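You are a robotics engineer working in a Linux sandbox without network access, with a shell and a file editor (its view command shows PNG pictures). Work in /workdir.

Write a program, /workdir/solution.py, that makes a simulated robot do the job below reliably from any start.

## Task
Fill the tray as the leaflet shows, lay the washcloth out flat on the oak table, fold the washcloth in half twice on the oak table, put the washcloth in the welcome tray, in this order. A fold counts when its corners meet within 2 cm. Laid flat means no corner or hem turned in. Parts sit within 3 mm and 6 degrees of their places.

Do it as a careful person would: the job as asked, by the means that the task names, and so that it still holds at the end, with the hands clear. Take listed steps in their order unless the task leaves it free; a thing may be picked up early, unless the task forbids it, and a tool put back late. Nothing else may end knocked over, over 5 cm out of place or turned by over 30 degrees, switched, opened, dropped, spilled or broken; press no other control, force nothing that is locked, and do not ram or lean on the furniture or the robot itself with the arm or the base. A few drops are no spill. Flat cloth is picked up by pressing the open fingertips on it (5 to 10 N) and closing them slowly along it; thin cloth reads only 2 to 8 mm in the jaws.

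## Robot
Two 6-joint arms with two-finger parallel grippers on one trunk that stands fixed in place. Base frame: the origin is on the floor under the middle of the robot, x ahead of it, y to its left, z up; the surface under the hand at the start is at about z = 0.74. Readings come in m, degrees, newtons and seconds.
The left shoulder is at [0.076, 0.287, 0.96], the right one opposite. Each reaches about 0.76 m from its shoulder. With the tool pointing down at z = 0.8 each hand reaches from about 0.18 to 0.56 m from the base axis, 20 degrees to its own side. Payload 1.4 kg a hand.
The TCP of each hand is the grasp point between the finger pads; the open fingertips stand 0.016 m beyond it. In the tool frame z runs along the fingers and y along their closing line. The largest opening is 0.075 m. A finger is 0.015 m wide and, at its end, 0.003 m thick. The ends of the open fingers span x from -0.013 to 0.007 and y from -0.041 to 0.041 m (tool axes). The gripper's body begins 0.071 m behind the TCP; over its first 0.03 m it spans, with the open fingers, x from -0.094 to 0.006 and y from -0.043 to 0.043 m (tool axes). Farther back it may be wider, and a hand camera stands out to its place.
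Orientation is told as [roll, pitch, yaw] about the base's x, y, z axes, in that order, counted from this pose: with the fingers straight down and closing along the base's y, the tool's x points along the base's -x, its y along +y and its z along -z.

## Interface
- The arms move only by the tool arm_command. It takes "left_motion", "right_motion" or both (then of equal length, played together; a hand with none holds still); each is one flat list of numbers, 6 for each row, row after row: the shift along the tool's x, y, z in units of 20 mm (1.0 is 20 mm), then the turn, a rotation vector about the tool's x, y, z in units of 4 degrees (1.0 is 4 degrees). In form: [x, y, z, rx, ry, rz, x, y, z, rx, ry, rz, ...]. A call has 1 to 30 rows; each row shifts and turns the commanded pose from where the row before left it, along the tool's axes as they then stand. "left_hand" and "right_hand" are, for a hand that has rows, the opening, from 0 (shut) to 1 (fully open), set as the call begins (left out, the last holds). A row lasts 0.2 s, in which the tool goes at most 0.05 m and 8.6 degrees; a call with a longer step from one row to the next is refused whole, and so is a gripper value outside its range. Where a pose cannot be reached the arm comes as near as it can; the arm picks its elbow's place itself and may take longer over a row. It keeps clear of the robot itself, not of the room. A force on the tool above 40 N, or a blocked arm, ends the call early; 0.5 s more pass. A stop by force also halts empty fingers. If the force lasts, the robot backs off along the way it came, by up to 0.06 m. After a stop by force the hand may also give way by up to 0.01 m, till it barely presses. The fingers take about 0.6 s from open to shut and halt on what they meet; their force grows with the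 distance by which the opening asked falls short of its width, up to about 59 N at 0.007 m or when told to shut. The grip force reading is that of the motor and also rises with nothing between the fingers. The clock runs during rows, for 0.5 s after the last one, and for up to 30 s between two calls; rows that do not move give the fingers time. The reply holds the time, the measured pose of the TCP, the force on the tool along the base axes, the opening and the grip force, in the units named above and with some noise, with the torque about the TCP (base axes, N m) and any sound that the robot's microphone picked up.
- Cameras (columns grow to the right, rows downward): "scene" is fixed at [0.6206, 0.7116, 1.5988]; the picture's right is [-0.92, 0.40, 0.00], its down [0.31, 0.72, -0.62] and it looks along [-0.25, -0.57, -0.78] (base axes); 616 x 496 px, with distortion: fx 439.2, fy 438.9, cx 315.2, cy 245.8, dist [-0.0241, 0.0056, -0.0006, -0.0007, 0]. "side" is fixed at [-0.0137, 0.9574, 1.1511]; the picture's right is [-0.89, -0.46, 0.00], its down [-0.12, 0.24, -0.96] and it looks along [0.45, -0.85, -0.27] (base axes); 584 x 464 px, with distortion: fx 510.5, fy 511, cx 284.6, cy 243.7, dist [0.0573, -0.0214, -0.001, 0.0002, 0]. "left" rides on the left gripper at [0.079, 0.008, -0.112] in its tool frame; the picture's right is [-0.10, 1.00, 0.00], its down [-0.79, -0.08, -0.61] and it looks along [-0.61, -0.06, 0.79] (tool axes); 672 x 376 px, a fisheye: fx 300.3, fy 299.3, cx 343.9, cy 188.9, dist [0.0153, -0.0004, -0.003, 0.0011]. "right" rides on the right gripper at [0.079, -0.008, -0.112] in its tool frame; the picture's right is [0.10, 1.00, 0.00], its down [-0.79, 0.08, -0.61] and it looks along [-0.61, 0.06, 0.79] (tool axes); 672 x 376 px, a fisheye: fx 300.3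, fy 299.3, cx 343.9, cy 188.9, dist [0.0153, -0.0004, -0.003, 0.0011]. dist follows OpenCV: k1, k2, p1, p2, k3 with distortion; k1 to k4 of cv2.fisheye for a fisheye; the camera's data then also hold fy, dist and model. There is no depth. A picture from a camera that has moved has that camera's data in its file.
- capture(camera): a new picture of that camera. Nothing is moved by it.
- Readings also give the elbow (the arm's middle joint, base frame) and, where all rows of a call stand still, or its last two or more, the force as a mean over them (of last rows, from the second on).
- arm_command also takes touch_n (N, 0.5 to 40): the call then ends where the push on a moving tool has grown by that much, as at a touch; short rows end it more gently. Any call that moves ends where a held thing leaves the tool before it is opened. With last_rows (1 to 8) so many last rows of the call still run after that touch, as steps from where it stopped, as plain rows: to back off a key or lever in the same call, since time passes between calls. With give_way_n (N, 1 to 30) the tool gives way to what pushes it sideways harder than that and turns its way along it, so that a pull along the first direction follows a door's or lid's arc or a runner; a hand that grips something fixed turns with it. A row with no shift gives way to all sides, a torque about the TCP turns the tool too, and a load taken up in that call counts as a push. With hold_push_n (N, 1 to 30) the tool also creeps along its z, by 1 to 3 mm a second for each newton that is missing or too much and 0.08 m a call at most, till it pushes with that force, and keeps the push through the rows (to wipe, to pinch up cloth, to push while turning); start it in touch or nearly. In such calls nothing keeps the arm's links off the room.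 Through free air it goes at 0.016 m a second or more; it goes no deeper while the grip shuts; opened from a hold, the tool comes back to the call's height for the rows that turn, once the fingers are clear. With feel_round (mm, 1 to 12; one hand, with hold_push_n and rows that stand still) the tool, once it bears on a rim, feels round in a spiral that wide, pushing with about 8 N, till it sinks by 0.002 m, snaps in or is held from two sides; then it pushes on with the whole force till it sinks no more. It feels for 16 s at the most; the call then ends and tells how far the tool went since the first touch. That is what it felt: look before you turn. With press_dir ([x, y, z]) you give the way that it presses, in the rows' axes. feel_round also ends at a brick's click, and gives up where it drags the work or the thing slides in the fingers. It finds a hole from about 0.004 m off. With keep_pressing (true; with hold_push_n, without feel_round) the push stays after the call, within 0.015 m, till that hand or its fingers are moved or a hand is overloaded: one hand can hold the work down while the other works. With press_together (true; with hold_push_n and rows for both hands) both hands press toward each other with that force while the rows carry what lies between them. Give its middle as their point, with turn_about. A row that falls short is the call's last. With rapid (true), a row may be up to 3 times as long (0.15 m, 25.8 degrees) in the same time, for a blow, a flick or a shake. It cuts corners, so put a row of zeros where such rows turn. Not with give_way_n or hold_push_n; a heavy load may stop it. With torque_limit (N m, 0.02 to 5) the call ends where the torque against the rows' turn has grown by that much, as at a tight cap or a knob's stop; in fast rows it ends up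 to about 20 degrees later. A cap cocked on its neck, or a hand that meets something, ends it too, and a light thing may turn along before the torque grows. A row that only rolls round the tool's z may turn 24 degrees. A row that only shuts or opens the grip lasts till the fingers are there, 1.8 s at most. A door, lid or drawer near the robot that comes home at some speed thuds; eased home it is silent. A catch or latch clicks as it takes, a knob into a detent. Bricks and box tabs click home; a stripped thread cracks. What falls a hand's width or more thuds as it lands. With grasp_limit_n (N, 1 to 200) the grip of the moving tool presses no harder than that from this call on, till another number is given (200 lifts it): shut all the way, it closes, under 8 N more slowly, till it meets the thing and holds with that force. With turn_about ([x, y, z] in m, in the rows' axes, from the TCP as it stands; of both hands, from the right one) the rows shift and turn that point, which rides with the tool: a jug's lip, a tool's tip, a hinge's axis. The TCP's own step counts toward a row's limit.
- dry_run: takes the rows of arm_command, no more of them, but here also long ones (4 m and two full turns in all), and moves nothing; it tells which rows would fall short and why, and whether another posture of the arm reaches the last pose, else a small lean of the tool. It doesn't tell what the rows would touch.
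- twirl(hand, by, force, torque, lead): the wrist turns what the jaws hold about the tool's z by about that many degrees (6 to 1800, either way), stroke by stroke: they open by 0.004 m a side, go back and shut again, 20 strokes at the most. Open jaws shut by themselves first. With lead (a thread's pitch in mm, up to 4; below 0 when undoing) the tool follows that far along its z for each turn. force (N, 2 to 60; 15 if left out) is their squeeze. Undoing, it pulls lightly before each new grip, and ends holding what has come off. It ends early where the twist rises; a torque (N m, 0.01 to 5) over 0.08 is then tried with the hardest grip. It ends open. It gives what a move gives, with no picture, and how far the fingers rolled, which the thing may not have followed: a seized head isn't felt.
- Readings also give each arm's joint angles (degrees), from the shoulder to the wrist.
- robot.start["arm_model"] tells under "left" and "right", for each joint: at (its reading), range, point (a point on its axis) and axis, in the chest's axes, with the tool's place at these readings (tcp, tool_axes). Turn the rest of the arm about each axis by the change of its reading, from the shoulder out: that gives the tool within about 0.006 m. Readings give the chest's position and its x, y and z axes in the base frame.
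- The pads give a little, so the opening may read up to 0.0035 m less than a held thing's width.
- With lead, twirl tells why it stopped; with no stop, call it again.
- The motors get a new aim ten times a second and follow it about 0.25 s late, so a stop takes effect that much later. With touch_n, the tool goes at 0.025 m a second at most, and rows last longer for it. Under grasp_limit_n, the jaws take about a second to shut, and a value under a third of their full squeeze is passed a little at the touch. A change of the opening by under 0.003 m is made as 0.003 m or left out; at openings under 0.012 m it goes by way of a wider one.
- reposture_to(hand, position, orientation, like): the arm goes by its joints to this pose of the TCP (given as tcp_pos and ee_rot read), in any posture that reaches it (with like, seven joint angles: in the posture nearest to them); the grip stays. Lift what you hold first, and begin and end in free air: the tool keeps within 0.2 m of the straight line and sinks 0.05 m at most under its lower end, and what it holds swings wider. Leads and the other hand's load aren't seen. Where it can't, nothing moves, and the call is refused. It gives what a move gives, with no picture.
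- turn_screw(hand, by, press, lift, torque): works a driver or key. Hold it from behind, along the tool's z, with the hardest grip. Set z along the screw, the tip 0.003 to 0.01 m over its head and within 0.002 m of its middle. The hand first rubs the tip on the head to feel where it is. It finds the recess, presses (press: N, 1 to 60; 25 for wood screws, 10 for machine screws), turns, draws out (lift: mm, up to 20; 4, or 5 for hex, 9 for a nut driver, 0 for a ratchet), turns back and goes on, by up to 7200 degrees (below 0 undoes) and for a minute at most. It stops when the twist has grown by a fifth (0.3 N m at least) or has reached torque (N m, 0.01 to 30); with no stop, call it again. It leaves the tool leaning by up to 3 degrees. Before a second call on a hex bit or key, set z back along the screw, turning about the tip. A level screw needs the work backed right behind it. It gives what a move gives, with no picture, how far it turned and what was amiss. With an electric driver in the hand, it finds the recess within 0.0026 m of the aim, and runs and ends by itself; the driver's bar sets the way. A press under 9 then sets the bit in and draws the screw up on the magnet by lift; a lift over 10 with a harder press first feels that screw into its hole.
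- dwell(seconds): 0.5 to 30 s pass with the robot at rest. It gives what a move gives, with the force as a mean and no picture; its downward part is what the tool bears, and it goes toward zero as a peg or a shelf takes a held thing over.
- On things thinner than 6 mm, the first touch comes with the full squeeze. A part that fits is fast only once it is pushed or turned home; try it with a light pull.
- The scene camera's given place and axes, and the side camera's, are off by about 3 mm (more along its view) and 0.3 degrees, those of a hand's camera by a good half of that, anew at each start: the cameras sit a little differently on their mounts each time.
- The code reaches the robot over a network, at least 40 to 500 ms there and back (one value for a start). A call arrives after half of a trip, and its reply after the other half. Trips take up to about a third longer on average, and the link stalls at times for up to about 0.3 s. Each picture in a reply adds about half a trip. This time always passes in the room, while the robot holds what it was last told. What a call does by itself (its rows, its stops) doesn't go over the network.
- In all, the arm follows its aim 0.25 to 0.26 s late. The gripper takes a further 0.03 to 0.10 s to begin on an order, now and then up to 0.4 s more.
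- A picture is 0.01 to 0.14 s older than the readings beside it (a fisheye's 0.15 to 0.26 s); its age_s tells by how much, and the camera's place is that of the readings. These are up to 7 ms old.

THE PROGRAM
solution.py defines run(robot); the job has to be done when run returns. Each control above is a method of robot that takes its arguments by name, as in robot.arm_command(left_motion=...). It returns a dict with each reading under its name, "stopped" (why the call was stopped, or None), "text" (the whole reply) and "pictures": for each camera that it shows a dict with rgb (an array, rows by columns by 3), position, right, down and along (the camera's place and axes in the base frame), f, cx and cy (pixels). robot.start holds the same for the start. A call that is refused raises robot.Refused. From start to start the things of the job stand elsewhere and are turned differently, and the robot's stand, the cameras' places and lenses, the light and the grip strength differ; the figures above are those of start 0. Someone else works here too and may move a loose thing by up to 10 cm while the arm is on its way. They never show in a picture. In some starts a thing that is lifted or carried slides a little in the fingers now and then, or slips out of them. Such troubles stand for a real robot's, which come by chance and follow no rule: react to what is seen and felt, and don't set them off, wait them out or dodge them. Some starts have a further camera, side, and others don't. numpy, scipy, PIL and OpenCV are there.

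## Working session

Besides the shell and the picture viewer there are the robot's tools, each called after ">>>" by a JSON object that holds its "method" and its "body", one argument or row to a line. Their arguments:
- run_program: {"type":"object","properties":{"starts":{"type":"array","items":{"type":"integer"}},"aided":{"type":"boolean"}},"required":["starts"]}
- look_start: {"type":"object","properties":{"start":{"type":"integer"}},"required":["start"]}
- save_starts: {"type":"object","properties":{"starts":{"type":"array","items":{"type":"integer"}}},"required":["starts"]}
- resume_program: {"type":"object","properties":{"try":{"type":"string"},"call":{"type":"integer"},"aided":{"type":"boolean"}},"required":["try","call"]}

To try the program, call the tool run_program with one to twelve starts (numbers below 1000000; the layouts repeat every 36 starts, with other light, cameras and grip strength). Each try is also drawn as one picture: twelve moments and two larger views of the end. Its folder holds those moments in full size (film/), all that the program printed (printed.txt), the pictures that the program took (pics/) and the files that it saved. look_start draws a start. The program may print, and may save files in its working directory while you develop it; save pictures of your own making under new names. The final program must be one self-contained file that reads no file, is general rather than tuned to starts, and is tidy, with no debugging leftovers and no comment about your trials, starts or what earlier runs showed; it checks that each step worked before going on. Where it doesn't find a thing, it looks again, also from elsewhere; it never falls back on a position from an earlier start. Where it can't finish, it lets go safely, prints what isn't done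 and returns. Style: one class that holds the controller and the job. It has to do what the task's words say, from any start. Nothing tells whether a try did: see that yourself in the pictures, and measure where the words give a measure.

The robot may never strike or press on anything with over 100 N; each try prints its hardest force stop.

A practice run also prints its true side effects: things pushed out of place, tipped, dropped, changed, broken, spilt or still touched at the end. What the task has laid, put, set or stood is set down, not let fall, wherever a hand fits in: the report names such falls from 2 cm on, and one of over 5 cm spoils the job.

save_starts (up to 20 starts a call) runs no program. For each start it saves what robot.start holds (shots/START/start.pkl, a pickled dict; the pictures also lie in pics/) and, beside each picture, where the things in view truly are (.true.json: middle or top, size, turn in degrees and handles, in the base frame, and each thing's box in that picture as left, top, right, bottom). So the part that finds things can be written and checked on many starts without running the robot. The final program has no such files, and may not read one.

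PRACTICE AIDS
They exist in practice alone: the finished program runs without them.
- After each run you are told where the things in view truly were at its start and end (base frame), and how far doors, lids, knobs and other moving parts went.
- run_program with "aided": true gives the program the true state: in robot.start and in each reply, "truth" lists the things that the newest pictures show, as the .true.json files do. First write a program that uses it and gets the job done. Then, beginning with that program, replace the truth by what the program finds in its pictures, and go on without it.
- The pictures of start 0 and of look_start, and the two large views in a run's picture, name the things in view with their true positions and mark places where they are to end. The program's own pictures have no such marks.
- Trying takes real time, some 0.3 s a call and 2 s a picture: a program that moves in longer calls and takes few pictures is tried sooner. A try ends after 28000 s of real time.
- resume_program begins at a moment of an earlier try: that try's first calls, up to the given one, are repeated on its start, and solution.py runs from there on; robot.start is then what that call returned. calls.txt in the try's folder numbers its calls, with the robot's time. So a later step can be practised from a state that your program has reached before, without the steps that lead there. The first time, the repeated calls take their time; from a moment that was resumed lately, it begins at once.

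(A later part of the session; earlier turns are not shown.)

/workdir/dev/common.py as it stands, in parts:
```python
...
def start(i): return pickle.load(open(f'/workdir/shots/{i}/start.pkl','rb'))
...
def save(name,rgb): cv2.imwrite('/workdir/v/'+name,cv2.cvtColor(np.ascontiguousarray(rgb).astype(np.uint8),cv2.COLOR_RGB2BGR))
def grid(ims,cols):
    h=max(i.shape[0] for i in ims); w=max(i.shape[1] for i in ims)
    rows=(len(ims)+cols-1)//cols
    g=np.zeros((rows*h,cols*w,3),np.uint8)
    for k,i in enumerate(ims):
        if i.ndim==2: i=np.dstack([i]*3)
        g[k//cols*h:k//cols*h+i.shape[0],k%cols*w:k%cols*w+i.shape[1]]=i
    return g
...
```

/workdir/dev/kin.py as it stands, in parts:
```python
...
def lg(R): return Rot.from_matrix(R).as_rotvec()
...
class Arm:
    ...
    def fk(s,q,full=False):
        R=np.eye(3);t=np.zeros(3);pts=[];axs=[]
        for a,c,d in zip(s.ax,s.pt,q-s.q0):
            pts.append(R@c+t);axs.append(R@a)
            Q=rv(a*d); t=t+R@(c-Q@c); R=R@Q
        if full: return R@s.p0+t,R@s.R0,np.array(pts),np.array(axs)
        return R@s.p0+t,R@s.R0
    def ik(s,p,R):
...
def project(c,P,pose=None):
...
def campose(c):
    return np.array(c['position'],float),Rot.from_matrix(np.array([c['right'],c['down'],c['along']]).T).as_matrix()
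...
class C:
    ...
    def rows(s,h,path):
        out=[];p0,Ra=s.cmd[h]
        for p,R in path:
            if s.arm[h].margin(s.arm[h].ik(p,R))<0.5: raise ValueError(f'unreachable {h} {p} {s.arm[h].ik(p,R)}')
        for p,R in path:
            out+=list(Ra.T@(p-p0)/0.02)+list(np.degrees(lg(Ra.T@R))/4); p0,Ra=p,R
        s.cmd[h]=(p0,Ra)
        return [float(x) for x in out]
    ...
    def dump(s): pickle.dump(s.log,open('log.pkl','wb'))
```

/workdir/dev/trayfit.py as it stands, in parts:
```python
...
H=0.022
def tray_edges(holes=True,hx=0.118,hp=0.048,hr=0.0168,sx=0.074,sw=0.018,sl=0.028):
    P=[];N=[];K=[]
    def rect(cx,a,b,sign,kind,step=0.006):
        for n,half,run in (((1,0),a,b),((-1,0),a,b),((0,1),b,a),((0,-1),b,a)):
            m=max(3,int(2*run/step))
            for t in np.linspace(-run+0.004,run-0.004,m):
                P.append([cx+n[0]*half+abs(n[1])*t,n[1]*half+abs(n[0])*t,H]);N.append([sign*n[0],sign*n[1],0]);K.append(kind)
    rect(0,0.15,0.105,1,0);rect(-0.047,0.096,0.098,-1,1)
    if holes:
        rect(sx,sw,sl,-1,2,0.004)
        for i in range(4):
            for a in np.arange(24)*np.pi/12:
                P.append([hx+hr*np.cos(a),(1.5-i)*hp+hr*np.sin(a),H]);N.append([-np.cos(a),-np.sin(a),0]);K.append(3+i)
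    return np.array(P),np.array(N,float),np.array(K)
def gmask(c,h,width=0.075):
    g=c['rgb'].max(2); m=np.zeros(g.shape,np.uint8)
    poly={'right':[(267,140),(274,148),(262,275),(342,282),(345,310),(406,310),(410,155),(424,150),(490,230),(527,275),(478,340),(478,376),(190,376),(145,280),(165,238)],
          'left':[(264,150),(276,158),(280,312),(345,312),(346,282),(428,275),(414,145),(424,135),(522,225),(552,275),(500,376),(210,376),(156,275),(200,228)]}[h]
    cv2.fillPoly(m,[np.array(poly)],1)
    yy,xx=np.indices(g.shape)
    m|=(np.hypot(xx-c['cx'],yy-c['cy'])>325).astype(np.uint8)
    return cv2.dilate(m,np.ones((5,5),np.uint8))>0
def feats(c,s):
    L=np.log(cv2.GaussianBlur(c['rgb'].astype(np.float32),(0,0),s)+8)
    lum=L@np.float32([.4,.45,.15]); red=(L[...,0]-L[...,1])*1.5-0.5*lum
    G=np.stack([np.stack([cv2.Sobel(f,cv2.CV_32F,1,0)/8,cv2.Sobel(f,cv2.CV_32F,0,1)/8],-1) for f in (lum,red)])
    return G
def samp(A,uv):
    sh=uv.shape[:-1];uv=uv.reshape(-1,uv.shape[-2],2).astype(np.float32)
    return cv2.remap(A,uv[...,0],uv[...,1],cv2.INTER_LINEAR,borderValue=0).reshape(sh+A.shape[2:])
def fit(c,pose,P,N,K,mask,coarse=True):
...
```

View /workdir/v/a.png

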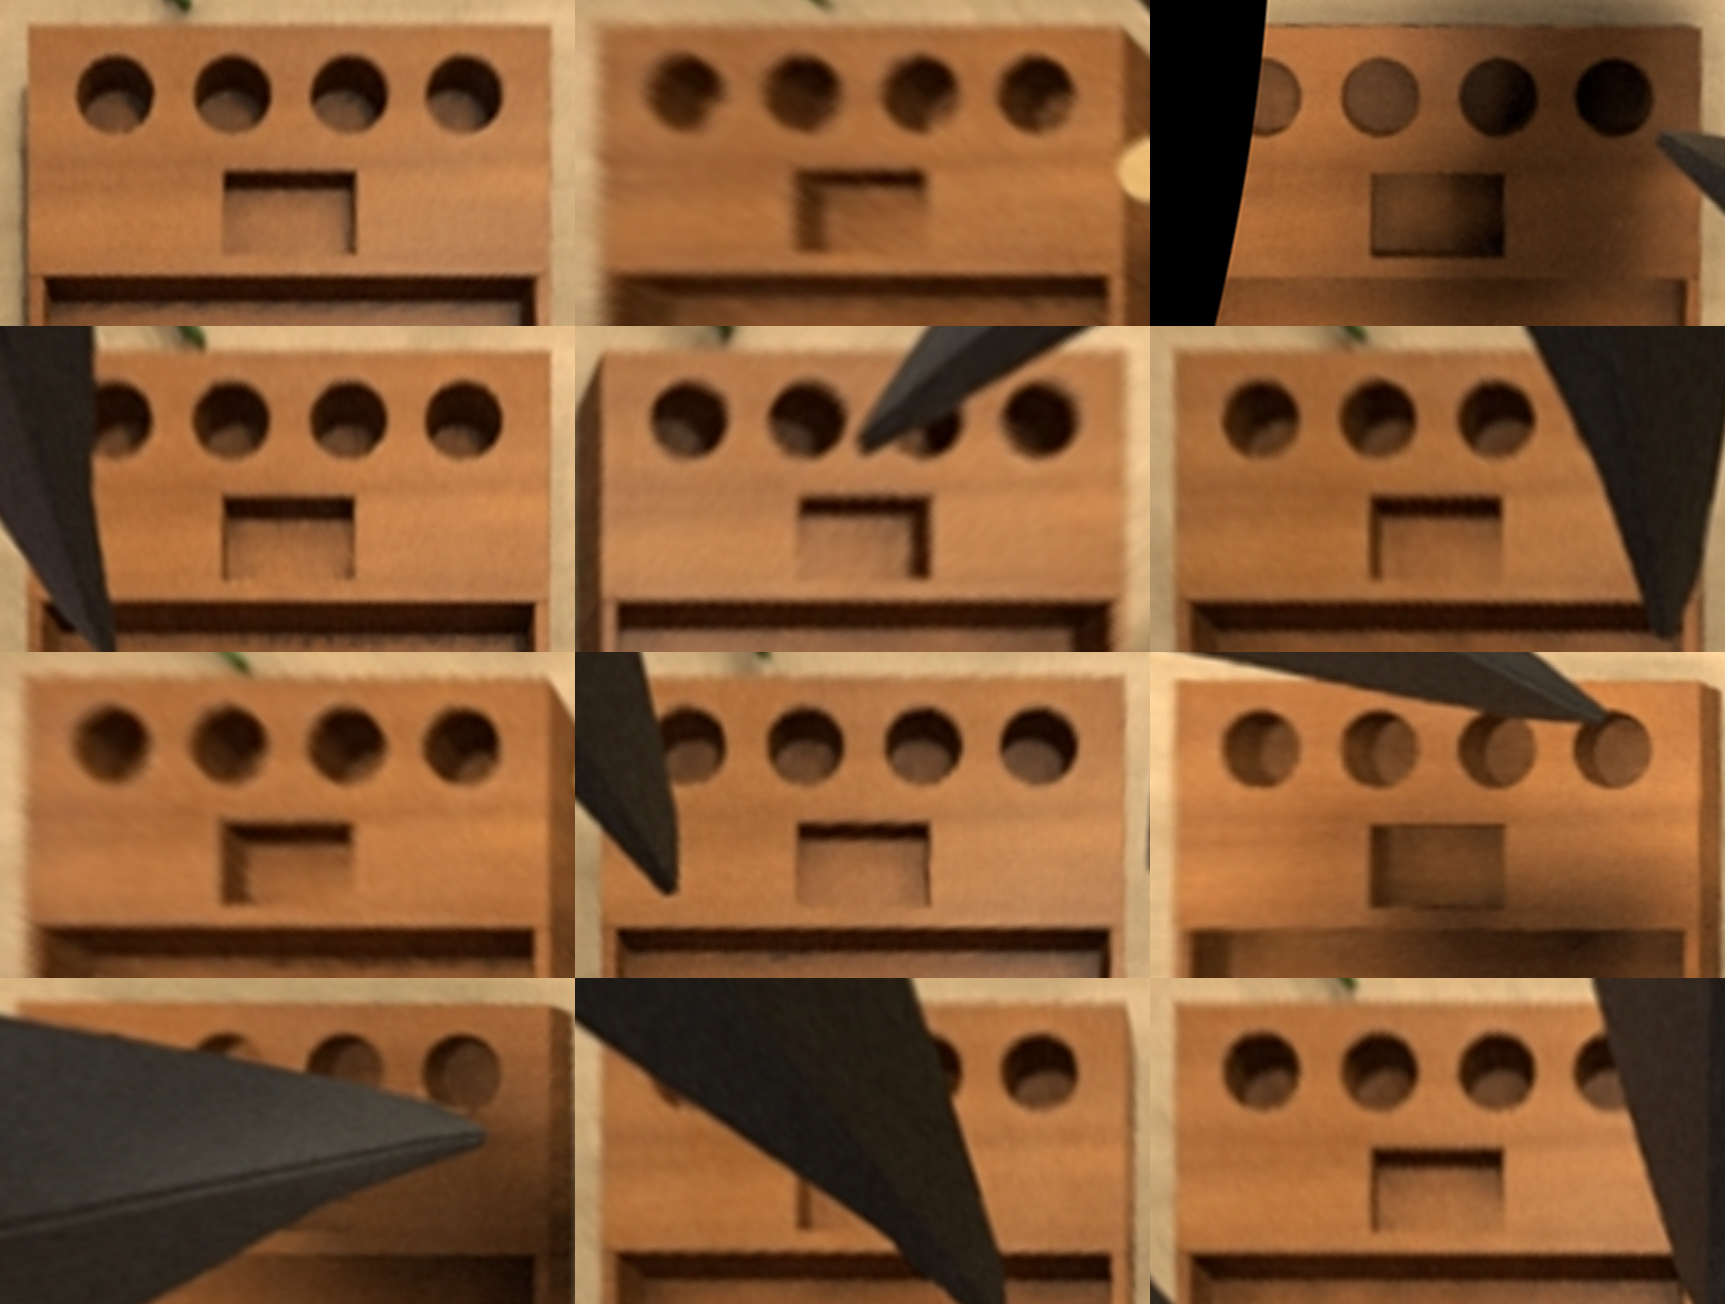

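```bash
cd /workdir/dev; python3 - <<'E'
import re
s=open('trayfit.py').read()
s=s.replace("hx=0.118,hp=0.048,hr=0.0168,sx=0.074,sw=0.018,sl=0.028","hx=0.122,hp=0.0465,hr=0.0156,sx=0.0745,sw=0.0166,sl=0.0266")
a=s.index('def feats');b=s.index('def samp')
s=s[:a]+'''def feats(c,s):
    I=cv2.GaussianBlur(c['rgb'].astype(np.float32),(0,0),s)
    M=cv2.GaussianBlur(I,(0,0),6)+8
    g=np.stack([cv2.Sobel(I,cv2.CV_32F,1,0)/8/M,cv2.Sobel(I,cv2.CV_32F,0,1)/8/M],-2)
    return np.stack([g@np.float32([.4,.45,.15]),g@np.float32([1.3,-1.7,-.1])])
'''+s[b:]
open('trayfit.py','w').write(s)
E
cat > t3.py <<'E'
from common import *; from trayfit import *
out={}
for st,tc in ((0,[.38,-.175,.74]),(27,[.43,-.175,.74]),(14,[.38,-.125,.74])):
  L=pickle.load(open(f'/workdir/runs/004_start{st}/log.pkl','rb'))
  P0,N,K=tray_edges();P=P0+tc
  for h in ('right','left'):
    res=[];D=[]
    for e in [e for e in L if e['kind']=='pic' and e['cam']==h]:
        c=e['pic'];pose,o=fit(c,campose(c),P,N,K,gmask(c,h))
        sc=((project(c,P+N*1e-3,pose)-o['uv'])*o['n']).sum(1)
        D.append(np.where(o['good'],o['r']/sc,np.nan))
        res.append(dict(pose=pose,A=o['A'],read=campose(c),q=np.radians(e['r'][h+'_joint angles'])[J],cmd=e['cmd'][h],good=o['good'].sum(),vis=o['vis'].sum()))
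    out[st,h]=res;D=np.array(D)
    print(st,h,[f"{r['good']}/{r['vis']}" for r in res][:8])
    f=lambda m:'%.2f'%np.nanmean(D[:,m])
    for k in range(7): print('  kind',k,[f((K==k)&((N@d)>.8)) for d in ([1,0,0],[-1,0,0],[0,1,0],[0,-1,0])],end='' if k%2==0 else '\n')
    print()
pickle.dump(out,open('calib.pkl','wb'))
E
python3 t3.py 2>&1 | grep -v Warn
```

```text
0 right ['328/377', '361/417', '328/372', '301/325', '297/362', '264/313', '326/364', '310/320']
  kind 0 ['-0.26', '-0.38', '-0.61', '-0.38']  kind 1 ['-0.53', '-0.37', '-0.66', '-0.83']
  kind 2 ['-0.15', '-0.44', '0.04', '-0.31']  kind 3 ['0.31', '0.46', '0.76', '0.17']
  kind 4 ['0.24', '0.42', '0.28', '0.51']  kind 5 ['0.27', '0.37', '-0.18', '0.89']
  kind 6 ['0.29', '0.46', '0.26', '0.64']
0 left ['317/391', '377/421', '366/436', '244/266', '282/333', '210/274', '339/409', '356/433']
  kind 0 ['-0.28', '-0.28', '-0.07', '-1.12']  kind 1 ['-0.74', '-0.62', '-0.92', '-0.60']
  kind 2 ['-0.22', '-0.53', '-0.11', '-0.27']  kind 3 ['-0.11', '0.49', '0.50', '0.01']
  kind 4 ['0.17', '0.52', '0.01', '0.59']  kind 5 ['0.32', '0.45', '-0.49', '1.22']
  kind 6 ['0.49', '0.52', '0.09', '0.85']
27 right ['276/328', '353/408', '392/415', '333/358', '334/357', '262/312', '243/299', '305/350']
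  kind 0 ['-0.27', '-0.32', '-0.45', '-0.50']  kind 1 ['-0.71', '-0.25', '-0.64', '-0.68']
  kind 2 ['0.19', '-0.40', '-0.15', '-0.17']  kind 3 ['0.72', '0.60', '0.92', '0.47']
  kind 4 ['0.62', '0.65', '0.33', '0.82']  kind 5 ['0.56', '0.61', '0.01', '1.19']
  kind 6 ['0.63', '0.63', '0.43', '0.73']
27 left ['193/231', '283/324', '325/390', '316/383', '306/387', '364/415', '388/436', '252/298']
  kind 0 ['-0.37', '-0.33', '-0.01', '-1.74']  kind 1 ['-0.73', '-0.50', '-1.14', '-0.31']
  kind 2 ['-0.11', '-0.53', '0.09', '-0.02']  kind 3 ['0.34', '0.70', '0.67', '0.43']
  kind 4 ['0.58', '0.76', '0.19', '1.01']  kind 5 ['0.65', '0.71', '-0.26', '1.54']
  kind 6 ['0.91', '0.67', '0.35', '1.15']
14 right ['324/358', '353/409', '309/334', '282/335', '332/385', '316/324', '375/407', '320/382']
  kind 0 ['-0.22', '-0.36', '-0.93', '-0.39']  kind 1 ['-0.43', '-0.42', '-0.60', '-1.22']
  kind 2 ['-0.19', '-0.53', '0.01', '-0.24']  kind 3 ['0.61', '0.46', '1.05', '0.13']
  kind 4 ['0.45', '0.46', '0.49', '0.43']  kind 5 ['0.32', '0.50', '0.10', '0.89']
  kind 6 ['0.12', '0.60', '0.47', '0.39']
14 left ['347/410', '368/432', '333/363', '267/318', '256/312', '259/332', '320/371', '256/321']
  kind 0 ['-0.24', '-0.29', '-0.08', '-1.03']  kind 1 ['-0.54', '-0.56', '-0.95', '-0.43']
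  kind 2 ['-0.24', '-0.46', '-0.04', '-0.34']  kind 3 ['-0.14', '0.47', '0.43', '-0.11']
  kind 4 ['0.09', '0.44', '-0.04', '0.51']  kind 5 ['0.19', '0.38', '-0.55', '1.08']
  kind 6 ['0.45', '0.30', '0.04', '0.75']
```

```bash
cd /workdir/dev; python3 - <<'E'
s=open('trayfit.py').read()
s=s.replace("hr=0.0156,sx=0.0745,sw=0.0166,sl=0.0266","hr=0.0151,sx=0.0746,sw=0.0169,sl=0.0267").replace("(1.5-i)*hp","[.07,.0231,-.0238,-.0701][i]").replace("rect(0,0.15,0.105,1,0);rect(-0.047,0.096,0.098,-1,1)","rect(0,0.1497,0.1046,1,0);rect(-0.047,0.0965,0.0987,-1,1)")
open('trayfit.py','w').write(s)
E
python3 t3.py >/dev/null 2>&1; cat > t4.py <<'E'
from common import *; from kin import *
np.set_printoptions(linewidth=200,suppress=True,precision=2)
D=pickle.load(open('calib.pkl','rb'));s0=start(0)
def torque(a,q):
    p,R,pts,ax=a.fk(q,True)
    com=[(pts[1]+pts[2])/2,(pts[2]+pts[3])/2,(pts[3]+pts[4])/2,pts[5],p+R@[-.035,0,-.1]];m=[1.47,.98,.47,.4,.75]
    return np.array([sum(ax[j]@np.cross(com[k]-pts[j],[0,0,-9.8*m[k]]) for k in range(max(j-1,0),5)) for j in range(6)])
for (st,h),res in D.items():
    a=Arm(s0,h);rows=[];Y=[];W=[]
    print(st,h)
    for r in res:
        p,R,pts,ax=a.fk(r['q'],True);c=r['read'][0]
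        Jc=np.vstack([np.cross(ax,c-pts).T,ax.T]);Rc=r['read'][1]
        y=np.r_[r['pose'][0]-c,lg(r['pose'][1]@Rc.T)]
        t=torque(a,r['q']);fr=a.ik(*r['cmd'])-r['q']
        M=np.block([[R,np.zeros((3,3))],[np.zeros((3,3)),R]])
        rows.append(dict(off=Jc,mount=M,comp=(Jc*t)[:,1:],back=(Jc*np.tanh(t/.05))[:,4:],fr=Jc*fr,base=np.vstack([np.hstack([np.eye(3),np.cross(np.eye(3),c-pts[0]).T]),np.hstack([np.zeros((3,3)),np.eye(3)])])));Y.append(y)
        W.append(np.linalg.cholesky(np.linalg.inv(np.linalg.inv(r['A'])*4+np.diag([.0003]*3+[.001]*3)**2)).T)
        if st==0 and h=='right': print('   q',np.degrees(r['q']).round(0),'t',t.round(2),'dq',np.degrees(np.linalg.solve(Jc,y)).round(1))
    pr=dict(off=.05,mount=np.array([.002]*3+[.004]*3),comp=.05,back=.02,fr=1,base=.002)
    for keys in (['off','mount'],['off','mount','comp'],['off','mount','comp','back'],['off','mount','comp','back','base'],['off','mount','comp','back','fr']):
        A=[np.hstack([r[k] for k in keys]) for r in rows]
        sig=np.concatenate([np.ones(rows[0][k].shape[1])*pr[k] for k in keys])
        x=np.linalg.lstsq(np.vstack([w@b for w,b in zip(W,A)]+[np.diag(1/sig)]),np.concatenate([w@y for w,y in zip(W,Y)]+[0*sig]),rcond=None)[0]
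        e=np.array([y-b@x for y,b in zip(Y,A)])
        print('  ',keys[-1],'rms mm',(e[:,:3].std(0)*1000),'deg',np.degrees(e[:,3:].std(0)),'off',np.degrees(x[:6]),'mount',x[6:9]*1000,np.degrees(x[9:12]),'rest',np.degrees(x[12:19]))
E
python3 t4.py
```

```text
0 right
   q [ 10. -24. 136.  62.  76.  99.] t [ 0.    1.9   5.44  0.27  0.21 -0.  ] dq [ 1.   1.7 -0.7  0.7  3.6  2. ]
   q [-35.  13.  92.  81.  64. -83.] t [ 0.    7.04  5.13 -0.09  0.22 -0.01] dq [ 1.9  1.7 -1.4  1.8  2.9  3. ]
   q [-4. 50. 42. 82. 71. 93.] t [ 0.   11.98  5.36  0.26  0.27 -0.01] dq [ 1.1  3.2 -5.5  4.4  3.2  2.6]
   q [ 37.  -5. 119.  52.  83.  -8.] t [ 0.    4.83  5.53  0.41  0.07 -0.01] dq [-0.1  1.1 -1.1  2.1  3.3  1.4]
   q [ 57.  29.  64.  81. 107.  83.] t [ 0.    9.57  5.39  0.26 -0.12 -0.  ] dq [ 0.5  1.2 -1.9  2.6  3.8  1.6]
   q [-18.  -7. 116.  67.  82.   5.] t [ 0.    4.26  5.31  0.12  0.09 -0.01] dq [ 2.1  1.  -0.8  1.5  3.2  3.5]
   q [-36.  -9. 115.  58.  50. -61.] t [ 0.    4.41  5.7   0.49  0.34 -0.  ] dq [1.9 1.  0.  0.8 3.2 3.7]
   q [24. 10. 98. 69. 94. 24.] t [ 0.    6.79  5.34  0.14 -0.01  0.  ] dq [ 0.7  1.  -1.1  1.6  3.4  2. ]
   q [  1.  33.  72.  79.  86. -89.] t [ 0.    9.85  5.19 -0.03 -0.02 -0.  ] dq [ 1.3  2.3 -3.7  3.5  3.2  2.4]
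   q [ -5.  38.  50.  82.  92. -71.] t [ 0.   10.67  5.36  0.35 -0.09  0.01] dq [ 1.3  2.4 -4.   4.   2.9  2.6]
   q [ -4.  -3. 114.  63.  90.  -9.] t [ 0.    4.89  5.39  0.21 -0.01  0.  ] dq [ 1.6  1.6 -1.5  2.1  3.1  2.8]
   q [ 22.   4. 111.  67.  93.  -5.] t [ 0.    5.62  5.09 -0.03 -0.04  0.  ] dq [ 0.8  1.3 -1.5  1.6  3.3  2.1]
   q [ 42.  48.  60.  71. 108. 108.] t [ 0.   11.72  5.34  0.14 -0.14 -0.01] dq [ 0.6  2.  -3.8  3.5  3.8  1.8]
   q [ 13. -12. 120.  61.  92.  25.] t [ 0.    3.81  5.53  0.33  0.01 -0.  ] dq [ 1.3  1.4 -1.   1.4  3.5  2.5]
   q [ 15.  21.  85.  69.  84. 101.] t [ 0.    8.57  5.46  0.24  0.14 -0.  ] dq [ 0.9  1.6 -2.4  2.7  3.6  2.2]
   q [  6.  12. 108.  68.  77. -88.] t [ 0.    6.67  4.82 -0.17  0.07 -0.01] dq [ 1.1  1.8 -2.3  2.4  3.3  2.3]
   q [ 24.   7.  99.  68.  98. -13.] t [ 0.    6.45  5.39  0.18 -0.1   0.01] dq [ 0.5  1.1 -1.2  1.8  3.1  1.9]
   q [ 15.  18. 106.  44.  82.  58.] t [ 0.    7.96  5.24  0.36  0.14 -0.02] dq [ 1.2  1.1 -1.6  2.4  3.5  2.3]
   q [ 52.  31.  92.  49. 123.  86.] t [ 0.    9.68  5.27  0.32 -0.29 -0.01] dq [ 0.7  1.1 -1.6  2.2  3.7  1.4]
   q [ 54.  26.  89.  63. 131.  99.] t [ 0.    9.03  5.29  0.17 -0.36 -0.01] dq [ 0.6  0.9 -1.   1.5  3.9  1.3]
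   q [ -2.  -9. 110.  70.  84. -92.] t [ 0.    4.21  5.53  0.32 -0.01  0.01] dq [ 1.2  1.6 -1.4  2.   3.2  2.5]
   q [-11.  -8. 111.  80.  85. -77.] t [ 0.    3.95  5.22  0.01 -0.01 -0.  ] dq [ 1.6  2.9 -2.3  1.8  2.9  2.5]
   mount rms mm [3.05 2.   2.16] deg [0.36 0.26 0.16] off [ 1.04  0.8  -1.99  3.04  3.45  2.38] mount [-1.28  1.32  4.2 ] [ 0.08 -0.08  0.01] rest []
   comp rms mm [2.76 2.12 1.71] deg [0.27 0.37 0.16] off [ 0.97  1.66 -1.84  2.94  3.4   2.29] mount [-0.72  1.17  4.51] [-0.   -0.16  0.01] rest [-0.08 -0.1   1.49 -0.25  6.08]
   back rms mm [2.75 2.13 1.69] deg [0.26 0.37 0.16] off [ 0.96  1.66 -1.9   2.95  3.4   2.31] mount [-0.59  1.16  4.58] [-0.01 -0.17  0.01] rest [-0.08 -0.08  1.47 -0.63  0.21  0.08  0.67]
   base rms mm [1.47 0.92 0.72] deg [0.14 0.16 0.13] off [ 1.05 -0.47  0.78  2.05  3.55  2.31] mount [ 0.87 -0.12 -1.3 ] [-0.16 -0.18  0.01] rest [ 0.04 -0.07  1.09  0.43  0.08  0.06  0.22]
   fr rms mm [2.38 1.75 1.79] deg [0.28 0.35 0.13] off [ 0.94  1.46 -2.65  2.93  3.44  2.41] mount [-0.36  0.9   4.62] [-0.03 -0.15  0.01] rest [-0.05  0.06  1.42 -0.62  0.17  0.18  0.55]
0 left
   mount rms mm [2.79 1.94 2.47] deg [0.2  0.3  0.23] off [-1.01  0.91 -0.5   1.81 -0.04  0.22] mount [-3.62  0.18  1.83] [-0.15  0.01 -0.02] rest []
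   comp rms mm [2.66 1.63 2.65] deg [0.33 0.24 0.23] off [-0.98  1.46  0.09  2.04 -0.    0.17] mount [-2.02  0.66  4.19] [-0.1  -0.11 -0.04] rest [-0.03 -0.27  1.14 -0.26 -4.88]
   back rms mm [2.68 1.61 2.64] deg [0.33 0.24 0.23] off [-0.98  1.4   0.08  2.05 -0.    0.18] mount [-2.    0.62  4.36] [-0.11 -0.1  -0.04] rest [-0.03 -0.26  1.15 -0.38 -0.09  0.03 -0.5 ]
   base rms mm [3.02 1.05 1.03] deg [0.12 0.26 0.24] off [-0.45 -0.23  0.7   1.94 -0.28  0.73] mount [-1.06  0.19  0.42] [-0.05 -0.06 -0.02] rest [ 0.04 -0.06  0.45  0.1   0.05  0.05  0.1 ]
   fr rms mm [2.66 1.6  2.55] deg [0.32 0.23 0.24] off [-0.94  1.26  0.08  1.89  0.02  0.2 ] mount [-2.22  0.53  4.05] [-0.11 -0.07 -0.04] rest [-0.02 -0.24  1.14 -0.6  -0.13  0.02 -0.61]
27 right
   mount rms mm [1.99 2.65 2.16] deg [0.32 0.27 0.13] off [ 0.4  -1.02  2.37 -3.23  0.53  1.39] mount [  1.93  -2.45 -10.13] [-0.07 -0.56  0.07] rest []
   comp rms mm [2.28 2.86 1.41] deg [0.37 0.38 0.11] off [ 0.47 -2.8   1.3  -3.04  0.62  1.6 ] mount [ 1.65 -1.45 -7.49] [ 0.01 -0.51  0.06] rest [0.16 0.23 0.42 0.72 5.15]
   back rms mm [2.27 2.86 1.41] deg [0.37 0.37 0.11] off [ 0.47 -2.76  1.22 -3.01  0.62  1.59] mount [ 1.72 -1.46 -7.47] [ 0.01 -0.52  0.06] rest [0.16 0.24 0.39 0.49 0.14 0.05 0.5 ]
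   base rms mm [0.9  1.17 1.08] deg [0.18 0.16 0.11] off [ 0.38 -0.6  -0.25 -1.87  0.61  1.55] mount [-0.24 -0.87 -4.51] [ 0.09 -0.26  0.04] rest [0.06 0.05 0.66 0.46 0.1  0.02 0.36]
   fr rms mm [2.3  2.79 1.5 ] deg [0.36 0.38 0.12] off [ 0.46 -2.9   1.36 -3.2   0.6   1.59] mount [ 1.6  -1.35 -8.24] [ 0.02 -0.5   0.05] rest [0.18 0.25 0.43 0.48 0.14 0.01 0.51]
27 left
   mount rms mm [2.12 3.19 2.52] deg [0.32 0.32 0.15] off [-1.49  1.28 -0.99  3.81 -0.19  0.85] mount [-2.4   1.93 -2.45] [ 0.14 -0.17  0.01] rest []
   comp rms mm [1.96 2.87 2.83] deg [0.41 0.2  0.15] off [-1.48  1.17 -2.19  3.99 -0.19  0.8 ] mount [-1.23  2.31  0.07] [ 0.14 -0.26 -0.02] rest [ 0.02  0.12  0.7  -0.55 -3.49]
   back rms mm [1.98 2.85 2.84] deg [0.41 0.2  0.16] off [-1.49  1.1  -2.08  4.01 -0.18  0.8 ] mount [-1.18  2.2   0.18] [ 0.12 -0.23 -0.02] rest [ 0.02  0.09  0.74 -1.91 -0.2   0.29 -0.34]
   base rms mm [1.34 0.97 1.12] deg [0.16 0.18 0.12] off [-0.32 -0.01 -0.29  4.16 -0.51  1.71] mount [ 0.74  0.21 -2.03] [ 0.03 -0.16 -0.01] rest [ 0.07 -0.01  0.53 -0.19 -0.06  0.1  -0.06]
   fr rms mm [1.96 2.83 2.93] deg [0.41 0.21 0.16] off [-1.48  1.25 -3.42  4.24 -0.14  0.83] mount [-1.18  2.05  0.17] [ 0.15 -0.26 -0.02] rest [ 0.01  0.32  0.42 -1.72 -0.17  0.28 -0.26]
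14 right
   mount rms mm [1.18 1.08 1.35] deg [0.14 0.17 0.09] off [ 0.01 -0.56  1.52 -2.08 -0.58 -2.81] mount [-0.48  1.08 -1.47] [ 0.1  -0.11 -0.05] rest []
   comp rms mm [0.88 1.3  1.23] deg [0.18 0.13 0.08] off [ 0.06 -1.55  0.21 -1.81 -0.52 -2.71] mount [-0.21  1.12  0.71] [ 0.1  -0.14 -0.05] rest [ 0.09  0.24  0.04  0.37 -1.08]
   back rms mm [0.88 1.31 1.23] deg [0.17 0.13 0.08] off [ 0.06 -1.55  0.21 -1.8  -0.52 -2.71] mount [-0.23  1.11  0.76] [ 0.1  -0.13 -0.05] rest [ 0.09  0.24  0.05  0.2  -0.03  0.05 -0.11]
   base rms mm [0.8  0.95 0.9 ] deg [0.14 0.08 0.09] off [-0.27 -0.92  0.4  -1.17 -0.59 -2.94] mount [-0.56  0.85  0.35] [ 0.08 -0.09 -0.05] rest [0.06 0.03 0.28 0.26 0.03 0.03 0.07]
   fr rms mm [0.92 1.28 1.21] deg [0.17 0.13 0.07] off [ 0.1  -1.45  0.85 -1.9  -0.51 -2.73] mount [-0.23  1.15  0.33] [ 0.1  -0.15 -0.05] rest [ 0.08  0.13  0.21  0.15 -0.    0.04 -0.03]
14 left
   mount rms mm [3.71 1.92 2.55] deg [0.21 0.41 0.32] off [-0.36  1.03 -0.47  1.37  0.27 -2.83] mount [-2.56 -1.07 -0.84] [-0.12 -0.09 -0.02] rest []
   comp rms mm [3.45 1.51 2.79] deg [0.27 0.38 0.33] off [-0.33  1.31 -1.66  1.96  0.27 -2.84] mount [-1.16 -0.73  2.28] [-0.16 -0.22 -0.  ] rest [-0.    0.02  1.06 -0.32 -2.27]
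   back rms mm [3.46 1.51 2.78] deg [0.27 0.37 0.34] off [-0.33  1.29 -1.64  1.95  0.27 -2.83] mount [-1.17 -0.72  2.33] [-0.16 -0.22 -0.  ] rest [-0.    0.02  1.05 -0.03 -0.07 -0.06 -0.2 ]
   base rms mm [3.85 1.07 1.21] deg [0.15 0.39 0.31] off [-0.04 -0.21  0.42  1.55 -0.01 -2.38] mount [-0.08 -0.76 -0.61] [-0.04 -0.22  0.03] rest [ 0.05 -0.02  0.57  0.33  0.02 -0.01  0.22]
   fr rms mm [3.51 1.53 2.68] deg [0.27 0.35 0.34] off [-0.31  1.39 -1.67  2.01  0.29 -2.78] mount [-1.11 -0.93  2.37] [-0.15 -0.26  0.  ] rest [-0.01  0.02  1.05  0.21 -0.09 -0.02 -0.23]
```

```bash
cd /workdir/dev; cat > t5.py <<'E'
exec(open('t4.py').read().split('for (st,h)')[0])
for (st,h),res in D.items():
    a=Arm(s0,h);rows=[];Y=[];W=[];E=[]
    print(st,h)
    for r in res:
        p,R,pts,ax=a.fk(r['q'],True);c=r['read'][0]
        Jc=np.vstack([np.cross(ax,c-pts).T,ax.T]);Rc=r['read'][1]
        w=lg(r['pose'][1]@Rc.T)
        y=np.r_[r['pose'][0]-c,w]
        E.append(r['pose'][0]+rv(w)@(p-c)-p)
        t=torque(a,r['q']);fr=a.ik(*r['cmd'])-r['q']
        M=np.block([[R,np.zeros((3,3))],[np.zeros((3,3)),R]])
        B=np.vstack([np.hstack([np.eye(3),np.cross(np.eye(3),c-pts[0]).T]),np.hstack([np.zeros((3,3)),np.eye(3)])])
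        rows.append(dict(off=Jc,mount=M,comp=(Jc*t)[:,1:3],back=(Jc*np.tanh(t/.05))[:,3:5],fr=Jc*fr,bt=B[:,:3],br=B[:,3:5],gain=Jc*(r['q']-a.q0)));Y.append(y)
        W.append(np.linalg.cholesky(np.linalg.inv(np.linalg.inv(r['A'])*4+np.diag([.0003]*3+[.001]*3)**2)).T)
    E=np.array(E)*1000;print('  tcp err mean',E.mean(0),'sd',E.std(0))
    pr=dict(off=.05,mount=np.array([.002]*3+[.004]*3),comp=.05,back=.02,fr=1,bt=.03,br=.03,gain=.02)
    for keys in (['off','mount','bt'],['off','mount','bt','comp'],['off','mount','bt','comp','br'],['off','mount','bt','comp','back'],['off','mount','bt','comp','gain']):
        A=[np.hstack([r[k] for k in keys]) for r in rows]
        sig=np.concatenate([np.ones(rows[0][k].shape[1])*pr[k] for k in keys])
        x=np.linalg.lstsq(np.vstack([w@b for w,b in zip(W,A)]+[np.diag(1/sig)]),np.concatenate([w@y for w,y in zip(W,Y)]+[0*sig]),rcond=None)[0]
        e=np.array([y-b@x for y,b in zip(Y,A)])
        print('  %5s'%keys[-1],(np.median(abs(e[:,:3]),0)*1480),np.degrees(np.median(abs(e[:,3:]),0)*1.48),'off',np.degrees(x[:6]).round(1),'mt',(x[6:9]*1000).round(1),'bt',(x[12:15]*1000).round(1),'rest',np.degrees(x[15:]))
E
python3 t5.py
```

```text
0 right
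  tcp err mean [ 0.17 -2.4  -0.54] sd [2.8  3.64 3.45]
     bt [1.2  0.95 1.28] [0.2  0.2  0.19] off [ 1.  -0.6  0.2  2.5  3.4  2.2] mt [ 0.9 -0.8 -4.3] bt [11.   3.  -6.3] rest []
   comp [1.26 1.08 0.89] [0.23 0.19 0.17] off [ 1.1 -1.2 -1.6  2.2  3.5  2.3] mt [ 0.9 -0.5 -4.2] bt [11.7  3.1 -4.8] rest [0.06 0.43]
     br [0.99 0.79 0.64] [0.17 0.14 0.16] off [ 1.1 -0.6 -1.3  2.1  3.6  2.3] mt [ 0.1 -0.1 -5.5] bt [11.4  2.8 -6.6] rest [ 0.06  0.38  0.34 -0.57]
   back [1.1  1.11 0.63] [0.27 0.17 0.15] off [ 1.1 -1.1  0.6  2.   3.5  2.4] mt [ 1.  -0.4 -3.5] bt [11.7  2.8 -4. ] rest [0.06 0.03 0.22 0.02]
   gain [1.17 1.11 0.77] [0.27 0.2  0.16] off [ 1.  -1.  -1.3  3.   3.5  2.3] mt [ 1.1 -0.4 -3.9] bt [11.   3.  -8.9] rest [ 0.04  0.19 -0.11 -0.2  -0.28 -0.88  0.03 -0.02]
0 left
  tcp err mean [ 4.41  5.7  -4.96] sd [3.73 1.56 2.3 ]
     bt [3.47 1.   2.23] [0.28 0.48 0.35] off [-0.2  0.1  0.7  1.7 -0.1  0.8] mt [-1.2 -1.1 -1.3] bt [12.2 -1.1 -2.3] rest []
   comp [2.93 1.15 2.59] [0.31 0.48 0.33] off [-0.2 -0.8 -0.2  2.  -0.1  0.8] mt [-1.4 -0.9 -1.4] bt [12.9 -2.  -5. ] rest [0.05 0.17]
     br [1.77 0.95 1.59] [0.15 0.18 0.2 ] off [-0.4 -0.  -0.6  2.  -0.3  0.8] mt [-1.9  0.3 -1.5] bt [10.2 -2.1 -5.6] rest [ 0.04  0.18  0.05 -0.89]
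   back [2.54 1.18 2.49] [0.28 0.45 0.31] off [-0.2 -0.8  0.2  1.9 -0.1  0.7] mt [-1.5 -0.8 -1.3] bt [12.4 -2.3 -5.9] rest [0.05 0.07 0.35 0.02]
   gain [2.79 1.18 2.44] [0.38 0.48 0.32] off [-0.2 -0.3  0.2  2.4 -0.1  0.7] mt [-1.6 -0.8 -1.8] bt [12.3 -2.  -8.6] rest [-0.03 -0.02 -0.04  0.39 -0.22 -0.51  0.07 -0.05]
27 right
  tcp err mean [-2.52 -0.35  4.88] sd [2.03 4.13 1.27]
     bt [1.25 0.98 1.54] [0.3  0.23 0.16] off [ 0.4 -0.3 -0.4 -1.5  0.6  1.5] mt [-0.4 -1.2 -5.7] bt [-8.7 -1.9 -3.7] rest []
   comp [1.23 1.47 1.09] [0.3  0.27 0.14] off [ 0.4 -1.2 -2.  -1.9  0.6  1.6] mt [-0.2 -1.  -6.2] bt [-7.  -1.7 -3.1] rest [0.07 0.43]
     br [0.79 0.88 0.92] [0.13 0.14 0.14] off [ 0.4 -0.3 -1.7 -1.8  0.6  1.6] mt [-1.2 -0.9 -7.5] bt [-7.8 -1.8 -5.5] rest [ 0.06  0.33  0.16 -0.74]
   back [1.21 1.55 1.13] [0.27 0.24 0.14] off [ 0.4 -1.2 -0.4 -1.9  0.6  1.6] mt [-0.2 -0.9 -5.8] bt [-7.2 -1.6 -3.1] rest [ 0.07  0.11  0.15 -0.  ]
   gain [1.2  1.41 1.07] [0.24 0.23 0.14] off [ 0.3 -0.4 -1.9 -1.4  0.6  1.5] mt [-0.2 -0.8 -6.7] bt [-7.8 -1.6 -6.2] rest [-0.03  0.28 -0.13  0.58 -0.14 -0.53  0.12 -0.01]
27 left
  tcp err mean [ 1.78 13.47 -4.  ] sd [4.09 3.27 3.52]
     bt [3.74 1.89 3.06] [0.46 0.6  0.36] off [ 0.1  0.5 -0.1  3.9 -0.3  1.8] mt [ 0.9 -0.6 -4.5] bt [18.1  5.2 -1.4] rest []
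   comp [2.5  1.47 3.43] [0.4  0.45 0.29] off [ 0.1 -0.9 -1.3  4.2 -0.3  1.8] mt [ 0.8 -0.6 -4.5] bt [19.3  3.3 -4.6] rest [0.08 0.27]
     br [1.23 0.81 1.12] [0.17 0.23 0.18] off [-0.2  0.5 -1.5  4.2 -0.5  1.8] mt [-0.5  0.3 -4.7] bt [15.8  2.5 -6.9] rest [ 0.06  0.24 -0.26 -1.27]
   back [1.83 1.26 2.51] [0.31 0.45 0.17] off [ 0.  -0.8 -0.4  4.2 -0.3  1.8] mt [ 0.5 -0.2 -3.9] bt [18.   2.9 -5.8] rest [0.07 0.06 0.48 0.1 ]
   gain [2.58 1.48 2.39] [0.41 0.46 0.25] off [ 0.1  2.  -2.1  3.9 -0.3  1.8] mt [ 1.4 -0.2 -3.4] bt [18.7  3.4 -3.7] rest [-0.32  0.41 -0.11  2.58 -0.47 -0.53 -0.12  0.05]
14 right
  tcp err mean [-0.18  1.77 -1.83] sd [1.58 1.36 1.21]
     bt [1.52 1.79 1.34] [0.37 0.22 0.11] off [-0.3 -0.3  0.2 -1.2 -0.6 -3. ] mt [-0.9  1.  -0.5] bt [-3.8  1.5 -3.2] rest []
   comp [0.96 1.57 1.14] [0.35 0.14 0.1 ] off [-0.2 -1.4 -0.1 -1.2 -0.5 -2.9] mt [-0.7  0.9 -1. ] bt [-1.7  1.8 -4.6] rest [0.08 0.17]
     br [0.48 0.93 0.59] [0.14 0.05 0.1 ] off [-0.3 -0.9 -0.  -1.1 -0.6 -2.9] mt [-1.1  0.8 -1.6] bt [-2.3  1.9 -5.3] rest [ 0.06  0.12 -0.18 -0.38]
   back [0.91 1.67 1.31] [0.33 0.11 0.1 ] off [-0.2 -1.4  0.9 -1.2 -0.5 -2.9] mt [-0.5  0.9 -0.6] bt [-1.6  1.8 -4.3] rest [ 0.08 -0.02  0.12  0.02]
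   gain [1.1  1.63 1.2 ] [0.31 0.14 0.1 ] off [-0.2 -1.1  0.  -0.9 -0.5 -2.9] mt [-0.7  0.9 -1.4] bt [-1.6  1.9 -6.3] rest [ 0.03  0.08  0.04  0.29 -0.11 -0.25  0.11  0.03]
14 left
  tcp err mean [ 1.9   3.54 -3.58] sd [3.04 1.9  2.29]
     bt [3.89 0.96 2.25] [0.4  0.52 0.27] off [ 0.2  0.4  0.9  1.   0.3 -2.4] mt [ 0.1 -2.  -2.4] bt [ 9.  -1.8  0.7] rest []
   comp [2.68 1.53 2.99] [0.34 0.48 0.22] off [ 0.1 -0.9 -1.5  1.5  0.2 -2.4] mt [-0.2 -1.8 -1.9] bt [ 9.3 -3.1 -2.7] rest [0.07 0.42]
     br [1.06 1.05 1.09] [0.15 0.15 0.14] off [ 0.  -0.1 -0.8  1.4 -0.  -2.3] mt [-0.8 -0.7 -2.5] bt [ 7.3 -3.3 -3.6] rest [ 0.05  0.28  0.16 -0.96]
   back [2.36 1.18 2.86] [0.31 0.48 0.16] off [ 0.1 -0.8 -1.2  1.9  0.2 -2.4] mt [-0.4 -1.7 -2.1] bt [ 8.6 -3.1 -5.9] rest [ 0.06  0.24  0.34 -0.  ]
   gain [3.6  1.24 2.56] [0.34 0.51 0.25] off [ 0.2 -0.6 -0.8  2.1  0.2 -2.4] mt [ 0.2 -1.4 -1.8] bt [ 9.1 -3.2 -6.4] rest [ 0.06  0.12 -0.13 -0.12 -0.22 -0.68 -0.09  0.09]
```

```bash
cd /workdir/dev; cat > t6.py <<'E'
from common import *; from kin import *
np.set_printoptions(linewidth=200,suppress=True,precision=4)
def toolpose(s,h):
    cp,cR=campose(s['pictures'][h]);p=np.array(s[h+'_tcp_pos']);R=rpy(*s[h+'_ee_rot']);return R.T@(cp-p),R.T@cR
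ims=[]
for h in ('right','left'):
    print(h,[ (np.round(toolpose(start(i),h)[0],4),np.degrees(lg(toolpose(start(i),h)[1])).round(1),start(i)['pictures'][h]['f'],start(i)['pictures'][h]['cx'],start(i)['pictures'][h]['cy'],start(i)['pictures'][h]['rgb'].shape,start(i)[h+'_gripper_width']) for i in range(3)])
    # view on the plane of the fingers' inner faces
    for side in (-1,1):
        acc=[]
        for i in range(36):
            s=start(i);c=s['pictures'][h]
            X,Z=np.meshgrid(np.arange(-.1,.03,.0002),np.arange(-.085,.025,.0002))
            uv=project(c,np.stack([X,0*X+side*0.0375,Z],-1),toolpose(s,h)).astype(np.float32)
            acc.append(cv2.remap(c['rgb'],uv[...,0],uv[...,1],cv2.INTER_CUBIC))
        im=np.clip(np.mean(acc,0)*1.8,0,255).astype(np.uint8)
        for x in np.arange(-.1,.03,.01): cv2.line(im,(int((x+.1)/.0002+.5),0),(int((x+.1)/.0002+.5),550),(255,0,0) if abs(x)<1e-6 else (0,90,0),1)
        for z in np.arange(-.08,.025,.01): cv2.line(im,(0,int((z+.085)/.0002+.5)),(650,int((z+.085)/.0002+.5)),(255,0,0) if abs(z)<1e-6 else (0,90,0),1)
        ims.append(im)
save('a.png',grid(ims,2))
E
python3 t6.py
```

```text
right [(array([ 0.079 , -0.0082, -0.1127]), array([-30.6, -27.7,  81. ]), 300.3, 343.9, 188.9, (376, 672, 3), 0.0752), (array([ 0.0792, -0.0078, -0.1126]), array([-30.6, -27.8,  81. ]), 300.3, 343.9, 188.9, (376, 672, 3), 0.0751), (array([ 0.0791, -0.0072, -0.1127]), array([-30.7, -27.8,  81.1]), 300.3, 343.9, 188.9, (376, 672, 3), 0.0751)]
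left [(array([ 0.0797,  0.0086, -0.112 ]), array([-28.5, -31.4,  91.6]), 300.3, 343.9, 188.9, (376, 672, 3), 0.0752), (array([ 0.0777,  0.0083, -0.1122]), array([-28.4, -31.5,  91.7]), 300.3, 343.9, 188.9, (376, 672, 3), 0.0751), (array([ 0.0776,  0.0074, -0.1123]), array([-28.4, -31.4,  91.8]), 300.3, 343.9, 188.9, (376, 672, 3), 0.0751)]
```

View /workdir/v/a.png

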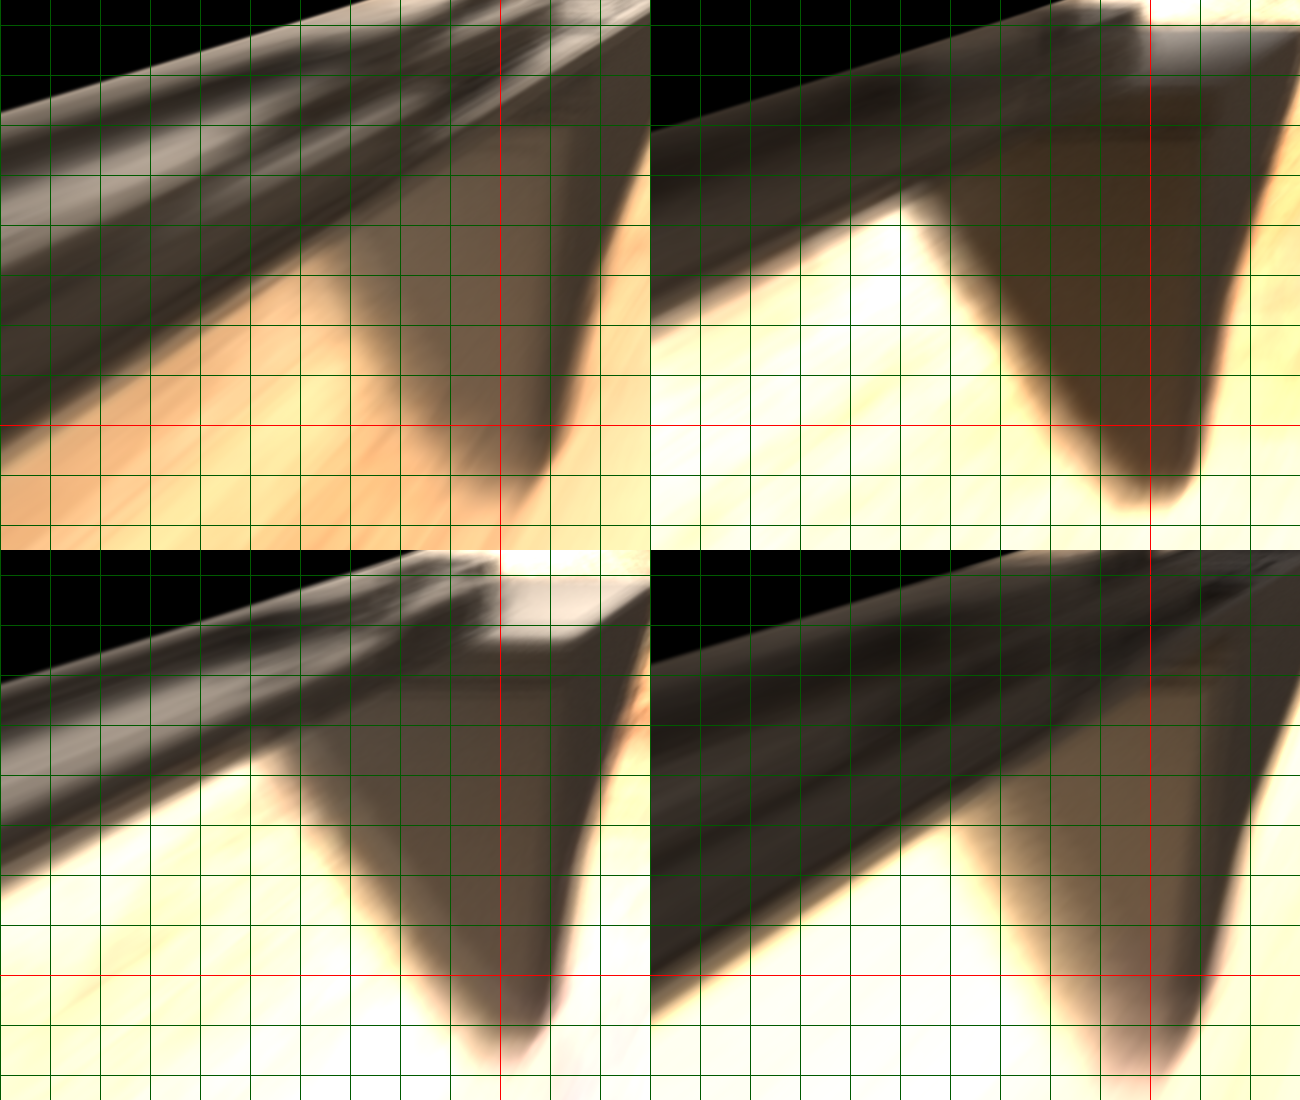

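```bash
cd /workdir/dev; cat > t7.py <<'E'
from common import *; from kin import *
np.set_printoptions(linewidth=200,suppress=True,precision=4)
def toolpose(s,h):
    cp,cR=campose(s['pictures'][h]);p=np.array(s[h+'_tcp_pos']);R=rpy(*s[h+'_ee_rot']);return R.T@(cp-p),R.T@cR
ims=[]
for h in ('right','left'):
    P=np.array([toolpose(start(i),h)[0] for i in range(36)]);Rs=Rot.from_matrix([toolpose(start(i),h)[1] for i in range(36)])
    print(h,P.mean(0),P.std(0),Rs.mean().as_rotvec(),np.degrees((Rs*Rs.mean().inv()).as_rotvec().std(0)))
    A=np.array([start(i)['pictures'][h]['rgb'] for i in range(36)])
    im=np.clip(A.mean(0)*1.6,0,255).astype(np.uint8)
    ims.append(cv2.resize(im[120:376,130:570],None,fx=3.5,fy=3.5,interpolation=cv2.INTER_CUBIC))
save('a.png',grid(ims,1))
E
python3 t7.py
```

```text
right [ 0.0789 -0.0076 -0.1127] [0.0005 0.0003 0.0001] [-0.5335 -0.4836  1.4156] [0.0555 0.0639 0.066 ]
left [ 0.0789  0.0076 -0.1122] [0.0009 0.0007 0.0002] [-0.4964 -0.5472  1.6017] [0.0545 0.0519 0.0615]
```

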